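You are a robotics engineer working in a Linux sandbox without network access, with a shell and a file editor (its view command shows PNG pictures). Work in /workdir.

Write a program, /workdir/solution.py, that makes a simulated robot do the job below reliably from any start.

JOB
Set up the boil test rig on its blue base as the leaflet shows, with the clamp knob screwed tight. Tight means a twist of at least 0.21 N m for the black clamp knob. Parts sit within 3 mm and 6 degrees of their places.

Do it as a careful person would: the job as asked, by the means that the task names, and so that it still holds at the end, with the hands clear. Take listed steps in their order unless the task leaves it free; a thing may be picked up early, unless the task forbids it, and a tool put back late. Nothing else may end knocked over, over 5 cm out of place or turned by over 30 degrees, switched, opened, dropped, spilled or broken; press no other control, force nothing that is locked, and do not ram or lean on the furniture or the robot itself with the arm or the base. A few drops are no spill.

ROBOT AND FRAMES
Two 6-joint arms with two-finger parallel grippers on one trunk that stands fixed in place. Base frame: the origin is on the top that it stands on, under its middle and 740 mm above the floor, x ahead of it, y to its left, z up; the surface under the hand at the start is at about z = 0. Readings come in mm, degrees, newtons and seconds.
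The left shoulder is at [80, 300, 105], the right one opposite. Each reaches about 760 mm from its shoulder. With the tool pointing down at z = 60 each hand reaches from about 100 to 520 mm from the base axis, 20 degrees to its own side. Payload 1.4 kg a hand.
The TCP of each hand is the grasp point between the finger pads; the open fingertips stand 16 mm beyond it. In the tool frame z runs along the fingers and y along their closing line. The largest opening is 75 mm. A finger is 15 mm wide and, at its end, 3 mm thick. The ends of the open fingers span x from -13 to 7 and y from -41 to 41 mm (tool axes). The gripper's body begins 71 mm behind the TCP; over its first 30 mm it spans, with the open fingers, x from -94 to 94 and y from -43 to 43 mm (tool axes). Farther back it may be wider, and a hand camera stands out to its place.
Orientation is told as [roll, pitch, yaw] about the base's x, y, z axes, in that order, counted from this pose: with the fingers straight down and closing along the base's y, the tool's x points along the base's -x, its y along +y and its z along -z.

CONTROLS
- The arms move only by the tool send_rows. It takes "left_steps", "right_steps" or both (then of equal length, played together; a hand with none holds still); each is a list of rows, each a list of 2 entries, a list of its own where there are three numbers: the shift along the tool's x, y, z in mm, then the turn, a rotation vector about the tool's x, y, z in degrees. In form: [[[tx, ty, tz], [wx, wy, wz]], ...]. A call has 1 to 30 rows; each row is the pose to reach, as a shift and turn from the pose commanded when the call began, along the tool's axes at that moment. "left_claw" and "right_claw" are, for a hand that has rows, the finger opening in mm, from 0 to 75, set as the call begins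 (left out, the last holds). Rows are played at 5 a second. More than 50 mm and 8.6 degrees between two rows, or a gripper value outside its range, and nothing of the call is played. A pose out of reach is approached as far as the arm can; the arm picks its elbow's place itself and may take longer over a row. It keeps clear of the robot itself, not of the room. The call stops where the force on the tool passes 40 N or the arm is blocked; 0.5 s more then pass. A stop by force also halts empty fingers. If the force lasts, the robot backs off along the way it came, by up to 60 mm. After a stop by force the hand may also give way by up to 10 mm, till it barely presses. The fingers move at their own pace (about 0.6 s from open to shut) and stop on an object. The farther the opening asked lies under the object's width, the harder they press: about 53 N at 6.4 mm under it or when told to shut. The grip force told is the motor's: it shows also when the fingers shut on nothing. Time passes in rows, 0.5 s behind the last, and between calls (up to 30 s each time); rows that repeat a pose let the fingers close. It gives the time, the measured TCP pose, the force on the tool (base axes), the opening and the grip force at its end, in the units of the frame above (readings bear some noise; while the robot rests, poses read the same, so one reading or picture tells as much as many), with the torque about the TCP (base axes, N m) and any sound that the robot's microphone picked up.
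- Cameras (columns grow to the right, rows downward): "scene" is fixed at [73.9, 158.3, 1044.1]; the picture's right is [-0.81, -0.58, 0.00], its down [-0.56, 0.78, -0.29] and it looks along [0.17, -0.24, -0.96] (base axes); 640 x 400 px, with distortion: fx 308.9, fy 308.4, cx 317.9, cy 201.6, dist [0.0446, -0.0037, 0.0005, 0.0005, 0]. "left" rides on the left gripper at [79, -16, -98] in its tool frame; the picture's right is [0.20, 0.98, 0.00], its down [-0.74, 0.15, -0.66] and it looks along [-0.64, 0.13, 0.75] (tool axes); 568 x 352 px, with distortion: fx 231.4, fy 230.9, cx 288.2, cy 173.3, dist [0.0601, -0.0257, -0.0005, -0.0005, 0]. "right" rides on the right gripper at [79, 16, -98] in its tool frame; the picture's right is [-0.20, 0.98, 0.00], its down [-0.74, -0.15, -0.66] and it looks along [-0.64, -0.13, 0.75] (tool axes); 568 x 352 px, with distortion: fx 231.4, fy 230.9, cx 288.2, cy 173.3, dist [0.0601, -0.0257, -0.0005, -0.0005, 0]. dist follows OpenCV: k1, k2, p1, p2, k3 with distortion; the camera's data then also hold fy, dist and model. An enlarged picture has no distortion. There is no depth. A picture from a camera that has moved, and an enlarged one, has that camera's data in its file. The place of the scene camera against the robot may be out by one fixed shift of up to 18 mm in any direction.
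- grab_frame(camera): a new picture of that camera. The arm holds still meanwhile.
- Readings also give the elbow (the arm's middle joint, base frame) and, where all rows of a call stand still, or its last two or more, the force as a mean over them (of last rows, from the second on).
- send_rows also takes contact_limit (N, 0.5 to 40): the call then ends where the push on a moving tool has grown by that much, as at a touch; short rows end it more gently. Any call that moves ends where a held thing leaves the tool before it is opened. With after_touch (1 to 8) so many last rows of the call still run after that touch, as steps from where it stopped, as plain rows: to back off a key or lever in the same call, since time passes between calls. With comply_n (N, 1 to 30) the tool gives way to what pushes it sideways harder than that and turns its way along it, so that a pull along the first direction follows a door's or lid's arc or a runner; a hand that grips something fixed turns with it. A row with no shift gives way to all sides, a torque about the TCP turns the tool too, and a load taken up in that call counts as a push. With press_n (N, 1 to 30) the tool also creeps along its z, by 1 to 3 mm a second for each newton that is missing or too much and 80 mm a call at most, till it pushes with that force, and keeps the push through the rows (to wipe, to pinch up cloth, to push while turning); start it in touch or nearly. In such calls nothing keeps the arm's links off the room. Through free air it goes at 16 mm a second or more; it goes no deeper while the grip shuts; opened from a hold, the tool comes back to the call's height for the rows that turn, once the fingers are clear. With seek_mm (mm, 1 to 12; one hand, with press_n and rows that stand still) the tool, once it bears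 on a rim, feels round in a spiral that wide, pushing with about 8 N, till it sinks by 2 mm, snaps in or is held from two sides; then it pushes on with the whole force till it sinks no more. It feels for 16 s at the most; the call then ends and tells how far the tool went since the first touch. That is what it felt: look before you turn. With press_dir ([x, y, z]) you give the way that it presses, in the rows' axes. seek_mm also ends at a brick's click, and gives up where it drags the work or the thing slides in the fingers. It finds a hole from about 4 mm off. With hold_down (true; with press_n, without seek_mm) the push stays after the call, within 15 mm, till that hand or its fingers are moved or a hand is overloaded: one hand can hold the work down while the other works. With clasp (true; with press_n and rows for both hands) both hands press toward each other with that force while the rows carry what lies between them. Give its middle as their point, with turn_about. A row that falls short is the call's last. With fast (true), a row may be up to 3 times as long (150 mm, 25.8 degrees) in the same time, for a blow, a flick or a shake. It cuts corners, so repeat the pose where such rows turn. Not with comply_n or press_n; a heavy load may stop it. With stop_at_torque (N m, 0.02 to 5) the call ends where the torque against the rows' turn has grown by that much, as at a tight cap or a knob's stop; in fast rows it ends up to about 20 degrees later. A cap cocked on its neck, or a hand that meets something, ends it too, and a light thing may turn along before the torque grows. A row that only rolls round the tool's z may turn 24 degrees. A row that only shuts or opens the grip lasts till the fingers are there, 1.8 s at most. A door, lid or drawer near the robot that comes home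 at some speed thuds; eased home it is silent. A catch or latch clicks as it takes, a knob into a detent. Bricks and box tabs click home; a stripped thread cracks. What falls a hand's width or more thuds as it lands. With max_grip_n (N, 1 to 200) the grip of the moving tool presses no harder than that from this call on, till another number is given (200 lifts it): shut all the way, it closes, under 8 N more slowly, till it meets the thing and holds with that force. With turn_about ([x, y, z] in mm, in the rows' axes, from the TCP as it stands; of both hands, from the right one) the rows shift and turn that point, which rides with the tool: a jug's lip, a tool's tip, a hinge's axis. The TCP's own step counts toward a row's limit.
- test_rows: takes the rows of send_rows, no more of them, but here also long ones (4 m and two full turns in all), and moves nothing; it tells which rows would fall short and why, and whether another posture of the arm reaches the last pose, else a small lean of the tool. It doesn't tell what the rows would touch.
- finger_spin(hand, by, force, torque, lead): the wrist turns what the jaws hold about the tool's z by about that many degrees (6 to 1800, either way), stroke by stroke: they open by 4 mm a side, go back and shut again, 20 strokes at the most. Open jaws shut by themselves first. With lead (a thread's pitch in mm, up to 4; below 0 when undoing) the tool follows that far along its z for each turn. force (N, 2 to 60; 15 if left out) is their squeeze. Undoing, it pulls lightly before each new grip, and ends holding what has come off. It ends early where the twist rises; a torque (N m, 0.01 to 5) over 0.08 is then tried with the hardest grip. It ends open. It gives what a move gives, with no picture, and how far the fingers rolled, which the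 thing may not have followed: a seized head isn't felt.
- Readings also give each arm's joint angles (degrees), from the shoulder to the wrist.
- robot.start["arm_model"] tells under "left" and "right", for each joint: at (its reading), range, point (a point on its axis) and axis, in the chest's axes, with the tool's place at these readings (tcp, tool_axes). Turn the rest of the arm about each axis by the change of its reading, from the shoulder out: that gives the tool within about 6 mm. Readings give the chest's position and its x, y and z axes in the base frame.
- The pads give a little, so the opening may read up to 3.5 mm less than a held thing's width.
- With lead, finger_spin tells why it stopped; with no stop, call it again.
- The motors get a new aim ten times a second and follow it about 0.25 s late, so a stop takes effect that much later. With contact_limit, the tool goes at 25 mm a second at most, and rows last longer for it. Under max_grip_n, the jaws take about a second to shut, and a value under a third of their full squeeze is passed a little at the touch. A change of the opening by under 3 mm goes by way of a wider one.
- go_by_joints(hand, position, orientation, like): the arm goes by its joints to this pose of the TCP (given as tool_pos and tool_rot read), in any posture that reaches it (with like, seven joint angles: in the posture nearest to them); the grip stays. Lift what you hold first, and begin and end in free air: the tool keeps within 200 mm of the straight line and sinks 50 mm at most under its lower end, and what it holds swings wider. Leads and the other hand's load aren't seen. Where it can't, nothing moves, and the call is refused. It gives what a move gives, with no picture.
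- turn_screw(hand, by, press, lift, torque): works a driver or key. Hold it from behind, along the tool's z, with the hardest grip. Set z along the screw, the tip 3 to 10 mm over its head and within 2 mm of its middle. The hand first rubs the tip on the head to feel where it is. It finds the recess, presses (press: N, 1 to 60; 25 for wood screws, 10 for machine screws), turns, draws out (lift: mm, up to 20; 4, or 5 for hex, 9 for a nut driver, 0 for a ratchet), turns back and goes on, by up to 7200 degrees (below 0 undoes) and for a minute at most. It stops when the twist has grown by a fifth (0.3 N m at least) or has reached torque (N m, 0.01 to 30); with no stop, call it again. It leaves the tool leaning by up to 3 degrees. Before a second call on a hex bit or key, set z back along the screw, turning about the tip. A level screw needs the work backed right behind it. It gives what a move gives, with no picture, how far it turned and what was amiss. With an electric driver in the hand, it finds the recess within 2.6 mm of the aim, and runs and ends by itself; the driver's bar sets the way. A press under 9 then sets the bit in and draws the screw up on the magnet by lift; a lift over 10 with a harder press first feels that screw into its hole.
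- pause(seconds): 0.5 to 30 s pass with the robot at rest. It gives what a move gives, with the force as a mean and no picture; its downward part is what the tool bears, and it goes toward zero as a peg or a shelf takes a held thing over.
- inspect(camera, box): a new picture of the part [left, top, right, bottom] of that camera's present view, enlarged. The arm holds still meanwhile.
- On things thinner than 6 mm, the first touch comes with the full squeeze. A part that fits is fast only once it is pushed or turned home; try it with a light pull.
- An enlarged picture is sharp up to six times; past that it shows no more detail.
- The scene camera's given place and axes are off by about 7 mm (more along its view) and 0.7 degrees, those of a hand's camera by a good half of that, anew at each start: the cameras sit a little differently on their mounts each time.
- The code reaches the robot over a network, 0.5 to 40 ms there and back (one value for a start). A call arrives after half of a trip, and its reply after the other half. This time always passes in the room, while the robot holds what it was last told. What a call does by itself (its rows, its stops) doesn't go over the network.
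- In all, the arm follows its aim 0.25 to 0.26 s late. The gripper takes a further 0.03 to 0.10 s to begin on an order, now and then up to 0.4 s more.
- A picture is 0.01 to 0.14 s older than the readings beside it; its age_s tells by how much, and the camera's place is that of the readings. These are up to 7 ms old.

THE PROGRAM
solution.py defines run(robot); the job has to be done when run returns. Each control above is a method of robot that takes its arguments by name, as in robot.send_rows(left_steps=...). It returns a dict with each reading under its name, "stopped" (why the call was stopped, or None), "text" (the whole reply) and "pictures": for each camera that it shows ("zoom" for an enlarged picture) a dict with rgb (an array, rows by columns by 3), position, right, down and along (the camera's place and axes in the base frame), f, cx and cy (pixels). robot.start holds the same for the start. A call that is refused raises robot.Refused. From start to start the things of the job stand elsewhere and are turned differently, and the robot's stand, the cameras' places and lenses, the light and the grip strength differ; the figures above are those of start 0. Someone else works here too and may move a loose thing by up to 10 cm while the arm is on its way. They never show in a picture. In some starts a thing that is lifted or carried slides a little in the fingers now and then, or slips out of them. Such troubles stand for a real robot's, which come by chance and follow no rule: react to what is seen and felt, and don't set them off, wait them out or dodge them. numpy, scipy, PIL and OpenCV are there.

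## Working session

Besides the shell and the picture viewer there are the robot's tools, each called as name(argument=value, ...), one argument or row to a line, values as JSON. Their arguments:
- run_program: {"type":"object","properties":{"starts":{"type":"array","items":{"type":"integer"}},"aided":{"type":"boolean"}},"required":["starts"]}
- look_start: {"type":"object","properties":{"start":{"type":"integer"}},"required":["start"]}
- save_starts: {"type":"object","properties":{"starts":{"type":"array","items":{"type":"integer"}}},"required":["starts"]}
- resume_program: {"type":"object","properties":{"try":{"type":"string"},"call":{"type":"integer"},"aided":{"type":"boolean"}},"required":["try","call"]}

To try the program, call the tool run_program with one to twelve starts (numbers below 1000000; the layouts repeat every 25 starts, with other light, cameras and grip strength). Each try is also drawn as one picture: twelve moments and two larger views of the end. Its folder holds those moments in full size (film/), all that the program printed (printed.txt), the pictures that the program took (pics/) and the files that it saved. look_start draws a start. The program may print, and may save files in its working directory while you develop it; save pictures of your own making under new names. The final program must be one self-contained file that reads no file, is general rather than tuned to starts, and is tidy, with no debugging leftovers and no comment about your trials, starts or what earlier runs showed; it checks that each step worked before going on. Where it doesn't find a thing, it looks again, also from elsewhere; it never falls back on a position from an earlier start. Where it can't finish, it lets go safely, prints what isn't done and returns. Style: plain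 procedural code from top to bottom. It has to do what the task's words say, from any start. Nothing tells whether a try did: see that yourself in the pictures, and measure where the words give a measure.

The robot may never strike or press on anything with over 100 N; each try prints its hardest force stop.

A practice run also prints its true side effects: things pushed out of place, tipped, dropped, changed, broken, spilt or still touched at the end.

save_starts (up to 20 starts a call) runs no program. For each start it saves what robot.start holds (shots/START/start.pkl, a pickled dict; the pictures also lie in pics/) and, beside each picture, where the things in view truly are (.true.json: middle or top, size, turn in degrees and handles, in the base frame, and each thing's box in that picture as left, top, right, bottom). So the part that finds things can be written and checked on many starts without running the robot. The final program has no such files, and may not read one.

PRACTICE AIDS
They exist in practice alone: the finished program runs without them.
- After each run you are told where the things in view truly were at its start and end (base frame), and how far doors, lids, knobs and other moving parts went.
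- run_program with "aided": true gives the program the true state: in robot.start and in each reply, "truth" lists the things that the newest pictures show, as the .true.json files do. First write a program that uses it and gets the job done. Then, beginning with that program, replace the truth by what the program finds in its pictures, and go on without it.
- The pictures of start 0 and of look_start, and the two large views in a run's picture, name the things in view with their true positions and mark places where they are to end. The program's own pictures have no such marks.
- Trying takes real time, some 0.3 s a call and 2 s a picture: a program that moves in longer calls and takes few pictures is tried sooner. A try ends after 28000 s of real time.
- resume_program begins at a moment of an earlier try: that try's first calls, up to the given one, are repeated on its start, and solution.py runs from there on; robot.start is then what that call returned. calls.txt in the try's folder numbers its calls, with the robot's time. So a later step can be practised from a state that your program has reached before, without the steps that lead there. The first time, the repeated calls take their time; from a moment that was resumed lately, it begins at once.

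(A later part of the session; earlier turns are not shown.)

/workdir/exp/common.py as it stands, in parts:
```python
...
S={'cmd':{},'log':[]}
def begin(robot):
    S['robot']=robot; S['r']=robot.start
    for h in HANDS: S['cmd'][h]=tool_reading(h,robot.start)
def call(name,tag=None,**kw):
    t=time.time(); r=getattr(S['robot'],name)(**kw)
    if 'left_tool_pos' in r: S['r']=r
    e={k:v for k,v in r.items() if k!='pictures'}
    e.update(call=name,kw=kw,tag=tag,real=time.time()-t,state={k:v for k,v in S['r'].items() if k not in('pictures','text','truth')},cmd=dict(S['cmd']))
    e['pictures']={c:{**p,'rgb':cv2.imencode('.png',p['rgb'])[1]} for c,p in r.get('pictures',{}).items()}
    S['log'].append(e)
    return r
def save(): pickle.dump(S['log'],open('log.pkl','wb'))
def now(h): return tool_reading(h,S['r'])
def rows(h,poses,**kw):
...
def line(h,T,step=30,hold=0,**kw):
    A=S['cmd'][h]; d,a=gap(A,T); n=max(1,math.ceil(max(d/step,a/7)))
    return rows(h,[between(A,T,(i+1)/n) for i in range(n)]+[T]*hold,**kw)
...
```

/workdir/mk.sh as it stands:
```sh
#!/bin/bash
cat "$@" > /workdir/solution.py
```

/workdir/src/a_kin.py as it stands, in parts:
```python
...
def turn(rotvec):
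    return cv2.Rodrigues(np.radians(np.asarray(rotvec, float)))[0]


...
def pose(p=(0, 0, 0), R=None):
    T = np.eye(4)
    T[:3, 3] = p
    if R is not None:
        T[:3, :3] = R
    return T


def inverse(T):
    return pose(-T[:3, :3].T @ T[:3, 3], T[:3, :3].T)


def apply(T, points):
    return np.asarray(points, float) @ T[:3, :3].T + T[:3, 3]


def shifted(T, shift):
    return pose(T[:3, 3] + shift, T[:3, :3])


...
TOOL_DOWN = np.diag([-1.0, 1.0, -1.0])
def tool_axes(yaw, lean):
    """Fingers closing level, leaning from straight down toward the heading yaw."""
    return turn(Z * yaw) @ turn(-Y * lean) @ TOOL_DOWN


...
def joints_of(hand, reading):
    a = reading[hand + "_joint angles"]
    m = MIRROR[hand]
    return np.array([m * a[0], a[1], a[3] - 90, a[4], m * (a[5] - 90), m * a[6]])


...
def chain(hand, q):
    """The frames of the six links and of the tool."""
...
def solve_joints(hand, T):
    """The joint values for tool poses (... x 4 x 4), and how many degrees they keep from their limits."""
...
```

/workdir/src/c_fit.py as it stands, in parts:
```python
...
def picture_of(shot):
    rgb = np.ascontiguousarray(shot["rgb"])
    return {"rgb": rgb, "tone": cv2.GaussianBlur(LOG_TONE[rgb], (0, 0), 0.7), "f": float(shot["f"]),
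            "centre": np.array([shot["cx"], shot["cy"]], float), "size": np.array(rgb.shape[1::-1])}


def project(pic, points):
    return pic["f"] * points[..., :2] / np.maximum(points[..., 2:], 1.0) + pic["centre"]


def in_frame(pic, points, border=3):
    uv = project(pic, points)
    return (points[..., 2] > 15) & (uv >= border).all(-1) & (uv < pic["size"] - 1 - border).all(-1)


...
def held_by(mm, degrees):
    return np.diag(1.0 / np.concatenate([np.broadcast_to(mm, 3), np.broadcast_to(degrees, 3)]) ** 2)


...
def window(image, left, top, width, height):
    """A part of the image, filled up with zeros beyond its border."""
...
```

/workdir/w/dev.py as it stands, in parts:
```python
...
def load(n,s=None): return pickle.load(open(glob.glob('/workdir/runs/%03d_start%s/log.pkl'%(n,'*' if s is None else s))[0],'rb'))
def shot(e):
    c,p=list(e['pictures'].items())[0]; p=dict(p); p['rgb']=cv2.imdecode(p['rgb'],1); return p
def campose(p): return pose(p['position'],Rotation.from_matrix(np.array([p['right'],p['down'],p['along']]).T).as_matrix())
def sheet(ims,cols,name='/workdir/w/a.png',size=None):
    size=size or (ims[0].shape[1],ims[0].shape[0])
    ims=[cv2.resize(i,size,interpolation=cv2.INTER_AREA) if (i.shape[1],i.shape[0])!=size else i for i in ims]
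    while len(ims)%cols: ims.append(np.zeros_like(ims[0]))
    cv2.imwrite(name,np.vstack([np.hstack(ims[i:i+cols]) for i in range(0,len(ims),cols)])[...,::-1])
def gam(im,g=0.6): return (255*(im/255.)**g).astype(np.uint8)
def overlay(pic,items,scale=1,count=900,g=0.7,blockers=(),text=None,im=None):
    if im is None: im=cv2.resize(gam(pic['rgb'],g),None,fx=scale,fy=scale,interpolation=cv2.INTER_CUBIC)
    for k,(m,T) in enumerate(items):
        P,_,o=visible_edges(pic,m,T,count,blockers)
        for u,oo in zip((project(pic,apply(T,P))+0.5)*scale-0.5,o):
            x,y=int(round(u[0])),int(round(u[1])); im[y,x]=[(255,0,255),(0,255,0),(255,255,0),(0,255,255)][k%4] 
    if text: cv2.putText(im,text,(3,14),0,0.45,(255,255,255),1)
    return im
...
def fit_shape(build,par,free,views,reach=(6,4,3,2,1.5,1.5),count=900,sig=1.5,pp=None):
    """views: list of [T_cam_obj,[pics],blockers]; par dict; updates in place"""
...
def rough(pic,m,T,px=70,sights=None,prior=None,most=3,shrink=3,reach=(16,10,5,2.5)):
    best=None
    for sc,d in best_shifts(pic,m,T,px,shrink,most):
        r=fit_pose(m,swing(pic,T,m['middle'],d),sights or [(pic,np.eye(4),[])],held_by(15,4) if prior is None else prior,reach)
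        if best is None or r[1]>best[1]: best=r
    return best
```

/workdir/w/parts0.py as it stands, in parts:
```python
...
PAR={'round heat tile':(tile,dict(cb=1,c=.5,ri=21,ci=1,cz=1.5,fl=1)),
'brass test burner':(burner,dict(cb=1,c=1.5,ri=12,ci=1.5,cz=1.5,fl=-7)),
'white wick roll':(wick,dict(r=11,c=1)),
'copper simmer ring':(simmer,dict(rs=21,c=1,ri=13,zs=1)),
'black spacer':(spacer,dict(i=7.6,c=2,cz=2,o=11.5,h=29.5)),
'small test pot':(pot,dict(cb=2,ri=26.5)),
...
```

View /workdir/w/a.png

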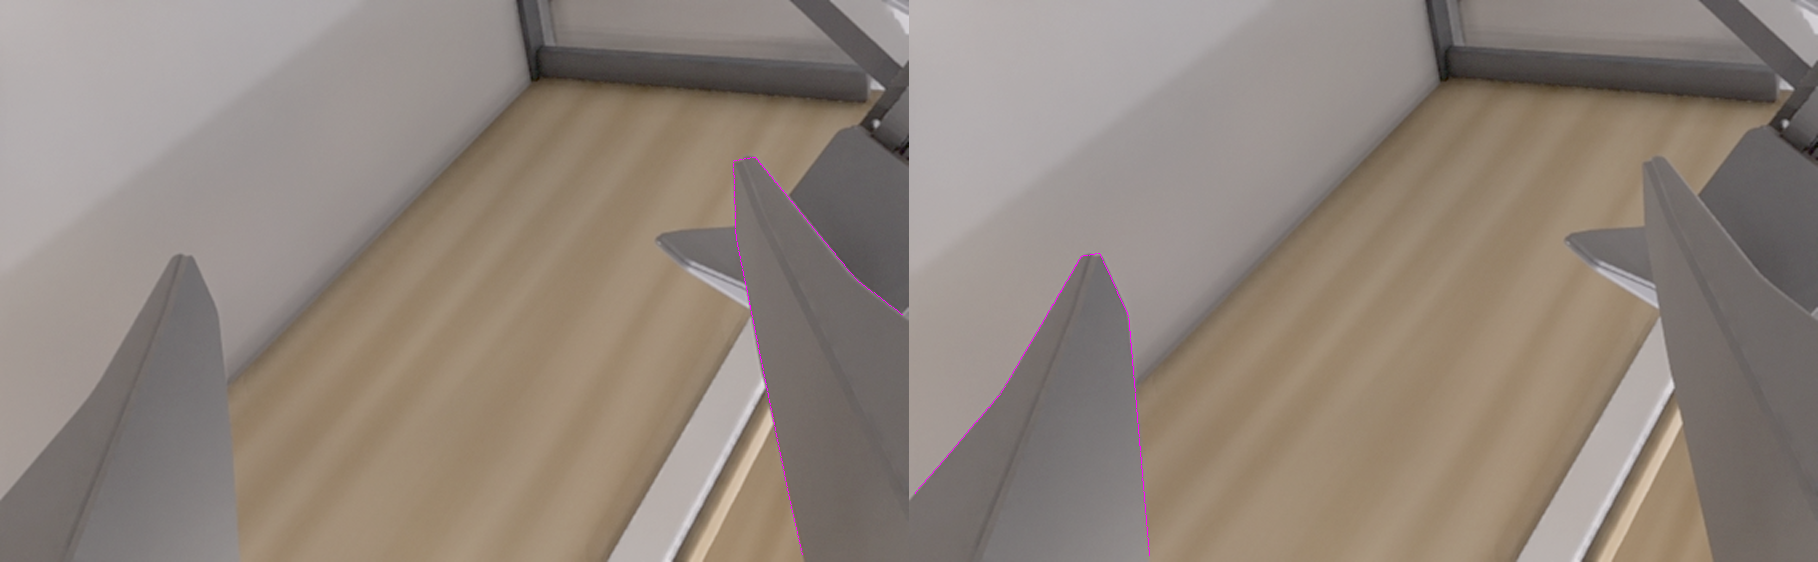

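```bash
cd /workdir/w; cat > fp.py <<'E'
from parts0 import *
import json
V={}
for s in (2,9,16):
    tr=json.load(open(f'/workdir/shots/{s}/pics/000_scene.true.json'))['things']
    y0=[t for t in tr if t['name']=='draft screen'][0]['centre'][1]-175
    tr.append(dict(name='peg',centre=[434,y0-340,9],yaw=0,tilt=0))
    for e in load(7,s):
        if not e['tag']: continue
        sh=shot(e); pic=picture_of(sh); C=campose(sh)
        for t in tr:
            if t['name'] not in PAR or t['tilt'] not in (0,90,180): continue
            m=PAR[t['name']][0](PAR[t['name']][1])
            c=np.array(t['centre'],float); v=apply(inverse(C),c)
            if not in_frame(pic,v,30) or pic['f']/v[2]<1.4: continue
            best=None
            Rs=[turn(Z*t['yaw'])@turn(X*t['tilt'])] if t['tilt']!=90 else [turn(Z*(t['yaw']+k))@turn(X*90) for k in (0,90,180,270)]
            if 'arm' in t['name'] or 'pot ring' in t['name']: Rs=[turn(Z*(t['yaw']+k)) for k in (0,90,180,270)]
            for R in Rs:
                T=inverse(C)@pose(c-R@m['middle']*(t['name']!='peg'),R)
                r=rough(pic,m,T,px=pic['f']*.11,prior=held_by(10,3),reach=(12,8,4,2.5))
                if r and (best is None or r[1]>best[1]): best=(*r,R)
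            if best and best[1]>.4: V.setdefault(t['name'],[]).append([best[0],[pic],[],best[1]])
out={}
ims=[]
for n,views in V.items():
    b,p=PAR[n]; print(n,len(views),['%.2f'%v[3] for v in views])
    free=[k for k in p if k not in ('L','o','h','r') or n in('peg','black clamp knob')]
    fit_shape(b,p,free,views,reach=(8,6,4,3,2,2),sig=.8,count=600,pp=held_by(5,2))
    for v in sorted(views,key=lambda v:-v[1][0]['f']/v[0][2,3])[:2]:
        m=b(p); pic=v[1][0]; c=apply(v[0],m['middle']); u=project(pic,c); r=int(pic['f']*m['radius']/c[2])
        k=330/(2*r); im=overlay(pic,[(m,v[0])],k,700); ims.append(window(im,int(u[0]*k)-165,int(u[1]*k)-165,330,330))
sheet(ims,6)
E
python3 fp.py
```

```text
black spacer 6 ['0.71', '0.77', '0.73', '0.80', '0.75', '0.77']
i=8.99(0.04) c=2.54(0.05) cz=-0.39(0.07)
green probe arm 5 ['0.41', '0.41', '0.60', '0.61', '0.62']
i=10.52(0.05) c=0.00(0.06) bw=6.01(0.04) b0=-4.29(0.19) b1=6.35(0.15) ri=2.95(0.19) ro=9.00(0.06) e0=-4.01(0.28) e1=7.79(0.23) rf=5.43(0.08) cf=4.36(0.59)
peg 11 ['0.63', '0.77', '0.85', '0.42', '0.83', '0.60', '0.82', '0.78', '0.61', '0.79', '0.64']
r=13.29(0.06) h=42.00(0.21) rf=4.91(0.03) ri=2.83(0.04)
copper simmer ring 3 ['0.75', '0.81', '0.73']
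rs=21.79(0.20) c=0.03(0.03) ri=13.20(0.04) zs=3.31(0.10)
orange probe bung 6 ['0.87', '0.90', '0.91', '0.40', '0.76', '0.82']
rp=6.79(0.04) rq=7.41(0.05) z1=-0.36(0.04) rf=6.30(0.06) ri=3.87(0.06) zf=3.26(0.46)
dial thermometer 3 ['0.46', '0.64', '0.69']
rt=0.03(0.15) rs=0.00(0.02) lt=4.99(0.80) z1=32.00(0.09)
brass test burner 8 ['0.75', '0.59', '0.63', '0.63', '0.59', '0.53', '0.60', '0.68']
cb=2.32(0.07) c=-0.02(0.02) ri=12.56(0.13) ci=-1.14(0.13) cz=1.80(0.11) fl=-7.38(0.28)
white wick roll 8 ['0.46', '0.64', '0.75', '0.70', '0.79', '0.69', '0.58', '0.44']
c=0.05(0.02)
round heat tile 5 ['0.63', '0.71', '0.66', '0.60', '0.61']
cb=1.62(0.06) c=-0.05(0.03) ri=21.28(0.06) ci=0.64(0.07) cz=2.87(0.59) fl=0.40(0.08)
cork lid 2 ['0.53', '0.53']
rp=25.05(0.57) cp=1.45(0.57) z1=-2.54(0.09) z2=-0.52(0.07) rb=13.01(0.06) ri=7.49(0.09) ci=1.65(0.09)
red pot ring 1 ['0.75']
i=7.47(0.21) c=1.56(0.24) bw=5.92(0.14) b0=-10.10(0.71) b1=2.55(0.53) rl=21.52(0.15) ro=32.91(0.13) e0=-9.13(0.53) e1=2.15(0.47) ri=30.27(0.13) cf=0.09(0.15) zl=-7.90(0.49)
```

View /workdir/w/a.png

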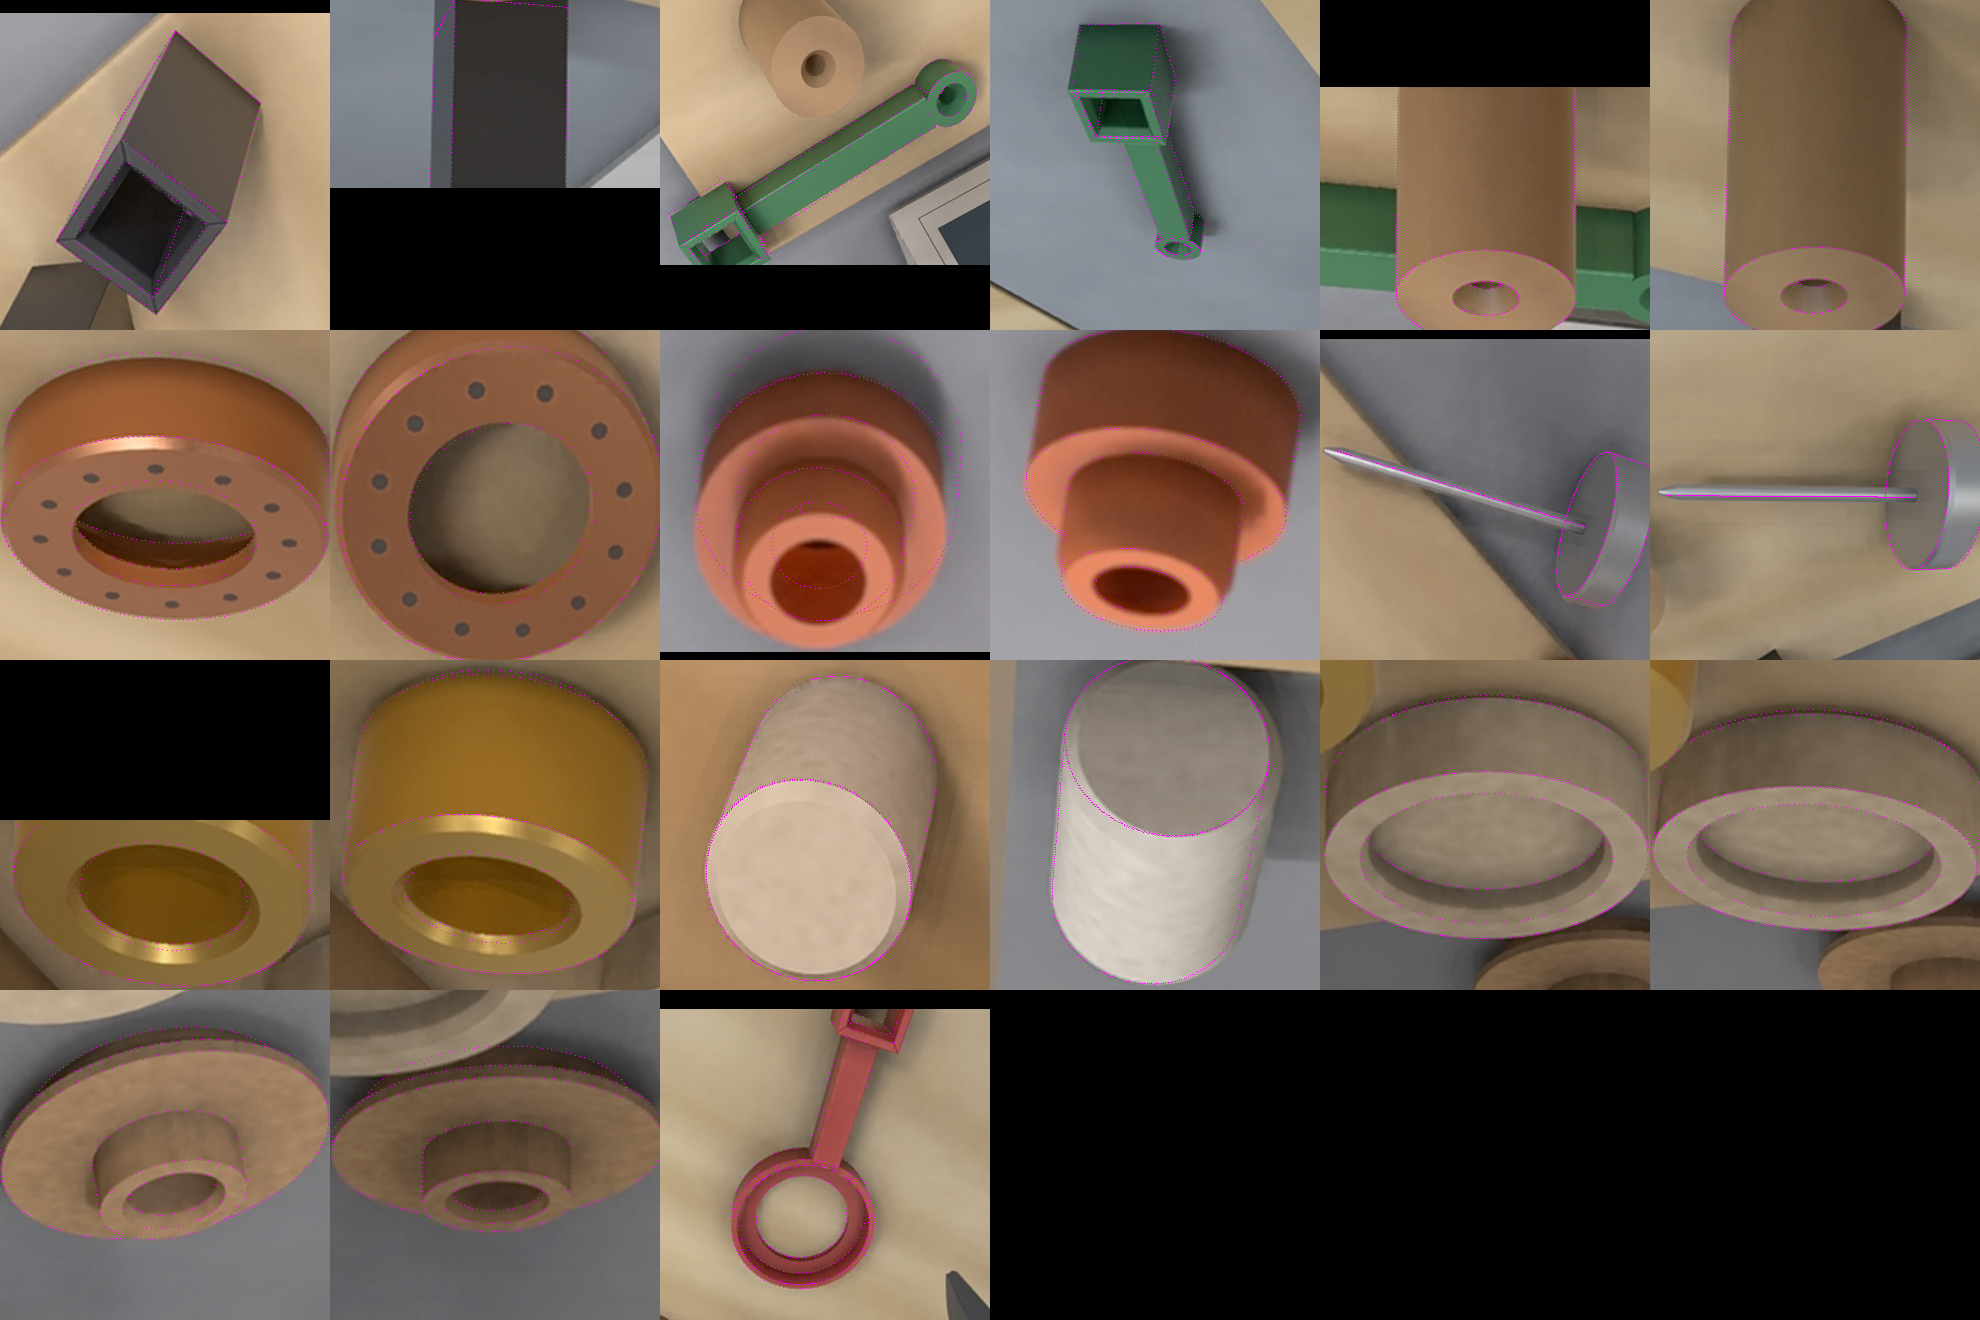

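```bash
cd /workdir
cd w; cat > room.py <<'E'
from dev import *
import json
def top(s,z,n=2.0):
    d=pickle.load(open(f'/workdir/shots/{s}/start.pkl','rb')); p=d['pictures']['scene']; C=campose(p)
    tr=json.load(open(f'/workdir/shots/{s}/pics/000_scene.true.json'))['things']; c=[t for t in tr if t['name']=='draft screen'][0]['centre']
    o=np.array([c[0]-111,c[1]-175,0])
    K=np.array([[p['f'],0,p['cx']],[0,p['fy'],p['cy']],[0,0,1]]); im=cv2.undistort(p['rgb'],K,p['dist'])
    xs,ys=np.meshgrid(np.arange(600,-450,-n),np.arange(900,-900,-n),indexing='ij')
    pic=dict(f=p['f'],centre=np.array([p['cx'],p['cy']]))
    im=cv2.remap(gam(im,.7),project(pic,apply(inverse(C),np.stack([xs,ys,0*xs+z],-1)+o)).astype(np.float32),None,cv2.INTER_LINEAR)
    for x in range(-400,600,100):
        for y in range(-800,900,100): cv2.circle(im,(int((900-y)/n),int((600-x)/n)),2,(255,0,0) if x and y else (0,255,0),-1)
    return im
if __name__=='__main__': sheet([top(s,0) for s in (6,24,20,23)],2)
E
python3 room.py
cat > /workdir/exp/e3.py <<'E'
def run(robot):
    begin(robot); h='right'; out=[]
    line(h,shifted(now(h),[-30,0,25]))
    rng=np.random.default_rng(0)
    for T in (pose([330,-300,240],tool_axes(20,30)),pose([450,-300,170],tool_axes(-10,45)),pose([250,-300,140],tool_axes(30,0))):
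        r=call('go_by_joints',hand=h,position=T[:3,3].tolist(),orientation=Rotation.from_matrix(T[:3,:3]@TOOL_DOWN).as_euler('xyz',degrees=True).tolist()); S['cmd'][h]=T
        q0=solve_joints(h,T)[0]
        for k in [3,-3,3,2.8,2.6,2.4,2.2,2.0,1.5,1,1.2,1.4,1.6,1.8,2,2,2]:
            rows(h,[chain(h,q0+k)[-1]]); out.append((q0,k,solve_joints(h,now(h))[0]-q0-k,joints_of(h,S['r'])-q0-k))
    pickle.dump(out,open('fr.pkl','wb'))
    for b in ([0,0,640,400],): call('inspect','sc',camera='scene',box=b)
    save()
E
cd ..; ./mk.sh src/a_kin.py exp/common.py exp/e3.py
```

```text
(no output)
```

View /workdir/w/a.png

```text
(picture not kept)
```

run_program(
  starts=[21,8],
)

```text
start 21: the program crashed; ended at 2 s after 3 calls; force stops 0; side effects: none; picture: runs/008_start21/film.png
truly, at the start (base frame, mm): round heat tile middle [60.0, 99.0, 7.0], turned 31.0 degrees; brass test burner middle [197.0, -53.0, 20.0], turned -78.0 degrees; white wick roll middle [202.0, 57.0, 24.0], turned 124.0 degrees; copper simmer ring middle [265.0, 121.0, 15.0], turned -5.0 degrees; black spacer middle [546.0, -252.0, 12.0], turned 95.0 degrees; black spacer middle [447.0, -201.0, 39.0], turned 179.0 degrees; red pot ring middle [258.0, -478.0, 10.0], turned 15.0 degrees; small test pot middle [360.0, 409.0, 25.0], turned -146.0 degrees; cork lid middle [177.0, 331.0, 14.0], turned 168.0 degrees; orange probe bung middle [379.0, -208.0, 18.0], turned -19.0 degrees; green probe arm middle [379.0, -407.0, 18.0], turned -90.0 degrees; dial thermometer middle [177.0, -314.0, 21.0], turned -27.0 degrees; draft screen middle [425.0, 155.0, 54.0], turned -90.0 degrees; draft screen middle [425.0, 280.0, 54.0], turned -90.0 degrees; black clamp knob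 middle [441.0, -279.0, 20.0], turned 19.0 degrees; blue rig base middle [314.0, -20.0, 102.0], turned -90.0 degrees
truly, at the end (base frame, mm): round heat tile middle [60.0, 99.0, 7.0], turned 31.0 degrees; brass test burner middle [197.0, -53.0, 20.0], turned -78.0 degrees; white wick roll middle [202.0, 57.0, 24.0], turned 124.0 degrees; copper simmer ring middle [265.0, 121.0, 15.0], turned -5.0 degrees; black spacer middle [546.0, -252.0, 12.0], turned 95.0 degrees; black spacer middle [447.0, -201.0, 39.0], turned 179.0 degrees; red pot ring middle [258.0, -478.0, 10.0], turned 15.0 degrees; small test pot middle [360.0, 409.0, 25.0], turned -146.0 degrees; cork lid middle [177.0, 331.0, 14.0], turned 168.0 degrees; orange probe bung middle [379.0, -208.0, 18.0], turned -19.0 degrees; green probe arm middle [379.0, -407.0, 18.0], turned -90.0 degrees; dial thermometer middle [177.0, -314.0, 21.0], turned -27.0 degrees; draft screen middle [425.0, 155.0, 54.0], turned -90.0 degrees; draft screen middle [425.0, 280.0, 54.0], turned -90.0 degrees; black clamp knob middle [441.0, -279.0, 20.0], turned 19.0 degrees; boil test rig board middle [344.0, -20.0, 25.0], turned -90.0 degrees
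Traceback (most recent call last):
  File "solution.py", line 216, in run
    rows(h,[chain(h,q0+k)[-1]]); out.append((q0,k,solve_joints(h,now(h))[0]-q0-k,joints_of(h,S['r'])-q0-k))
    ~~~~^^^^^^^^^^^^^^^^^^^^^^^
  File "solution.py", line 177, in rows
    r=call('send_rows',**{h+'_steps':rs},**k)
  File "solution.py", line 161, in call
    t=time.time(); r=getattr(S['robot'],name)(**kw)
                     ~~~~~~~~~~~~~~~~~~~~~~~~^^^^^^
Refused: row 1 steps farther than a row can; nothing moved

start 8: the program crashed; ended at 2 s after 3 calls; force stops 0; side effects: none; picture: runs/008_start8/film.png
truly, at the start (base frame, mm): round heat tile middle [285.0, 307.0, 16.0], turned 82.0 degrees; brass test burner middle [145.0, 211.0, 11.0], turned -46.0 degrees; copper simmer ring middle [374.0, 264.0, 15.0], turned 74.0 degrees; black spacer middle [137.0, 94.0, 30.0], turned -139.0 degrees; black spacer middle [410.0, 4.0, 39.0], turned 123.0 degrees; red pot ring middle [212.0, -134.0, 19.0], turned 40.0 degrees; small test pot middle [446.0, 71.0, 34.0], turned 176.0 degrees; cork lid middle [132.0, 498.0, 9.0], turned -70.0 degrees; orange probe bung middle [360.0, -251.0, 18.0], turned -32.0 degrees; green probe arm middle [405.0, -102.0, 19.0], turned 117.0 degrees; dial thermometer middle [496.0, -298.0, 30.0], turned -147.0 degrees; draft screen middle [425.0, 255.0, 54.0], turned -90.0 degrees; draft screen middle [425.0, 380.0, 54.0], turned -90.0 degrees; black clamp knob middle [303.0, -336.0, 11.0], turned 172.0 degrees; boil test rig board middle [344.0, 80.0, 25.0], turned -90.0 degrees; blue rig base middle [314.0, 80.0, 102.0], turned -90.0 degrees
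truly, at the end (base frame, mm): round heat tile middle [285.0, 307.0, 16.0], turned 82.0 degrees; brass test burner middle [145.0, 211.0, 11.0], turned -46.0 degrees; copper simmer ring middle [374.0, 264.0, 15.0], turned 74.0 degrees; black spacer middle [137.0, 94.0, 30.0], turned -139.0 degrees; black spacer middle [410.0, 4.0, 39.0], turned 123.0 degrees; red pot ring middle [212.0, -134.0, 19.0], turned 40.0 degrees; small test pot middle [446.0, 71.0, 34.0], turned 176.0 degrees; cork lid middle [132.0, 498.0, 9.0], turned -70.0 degrees; orange probe bung middle [360.0, -251.0, 18.0], turned -32.0 degrees; green probe arm middle [405.0, -102.0, 19.0], turned 117.0 degrees; dial thermometer middle [496.0, -298.0, 30.0], turned -147.0 degrees; draft screen middle [425.0, 255.0, 54.0], turned -90.0 degrees; draft screen middle [425.0, 380.0, 54.0], turned -90.0 degrees; black clamp knob middle [303.0, -336.0, 11.0], turned 172.0 degrees; boil test rig board middle [344.0, 80.0, 25.0], turned -90.0 degrees; blue rig base middle [314.0, 80.0, 102.0], turned -90.0 degrees
Traceback (most recent call last):
  File "solution.py", line 216, in run
    rows(h,[chain(h,q0+k)[-1]]); out.append((q0,k,solve_joints(h,now(h))[0]-q0-k,joints_of(h,S['r'])-q0-k))
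    ~~~~^^^^^^^^^^^^^^^^^^^^^^^
  File "solution.py", line 177, in rows
    r=call('send_rows',**{h+'_steps':rs},**k)
  File "solution.py", line 161, in call
    t=time.time(); r=getattr(S['robot'],name)(**kw)
                     ~~~~~~~~~~~~~~~~~~~~~~~~^^^^^^
Refused: row 1 steps farther than a row can; nothing moved
```

```bash
cd /workdir/w; python3 -c "
from dev import *
for s in (21,8):
  o=pickle.load(open(f'../runs/008_start{s}/fr.pkl','rb'))
  for i in range(17): print('%4.1f'%o[i][1],*[o[i+17*k][2] for k in range(3)])
  print()
"
```

```text
Traceback (most recent call last):
  File "<string>", line 4, in <module>
    o=pickle.load(open(f'../runs/008_start{s}/fr.pkl','rb'))
                  ~~~~^^^^^^^^^^^^^^^^^^^^^^^^^^^^^^^^^^^^^
FileNotFoundError: [Errno 2] No such file or directory: '../runs/008_start21/fr.pkl'
```

```bash
cd /workdir; ls; ls src w exp runs
```

```text
exp
mk.sh
pics
runs
shots
solution.py
src
start0
w
exp:
common.py
e1.py
e2.py
e3.py

runs:
002_start1
004_start8
005_start8
006_start21
007_start16
007_start2
007_start21
007_start9
008_start21
008_start8

src:
a_kin.py
b_mesh.py
c_fit.py

w:
a.png
b.png
base.pkl
base2.pkl
cal.py
cal2.py
cal21.pkl
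dev.py
fb.py
fb2.py
fp.py
gr.py
gr2.py
gr3.py
kin0.py
lg.py
parts0.py
room.py
scenes0.png
scenes18.png
scenes9.png
t1.py
```

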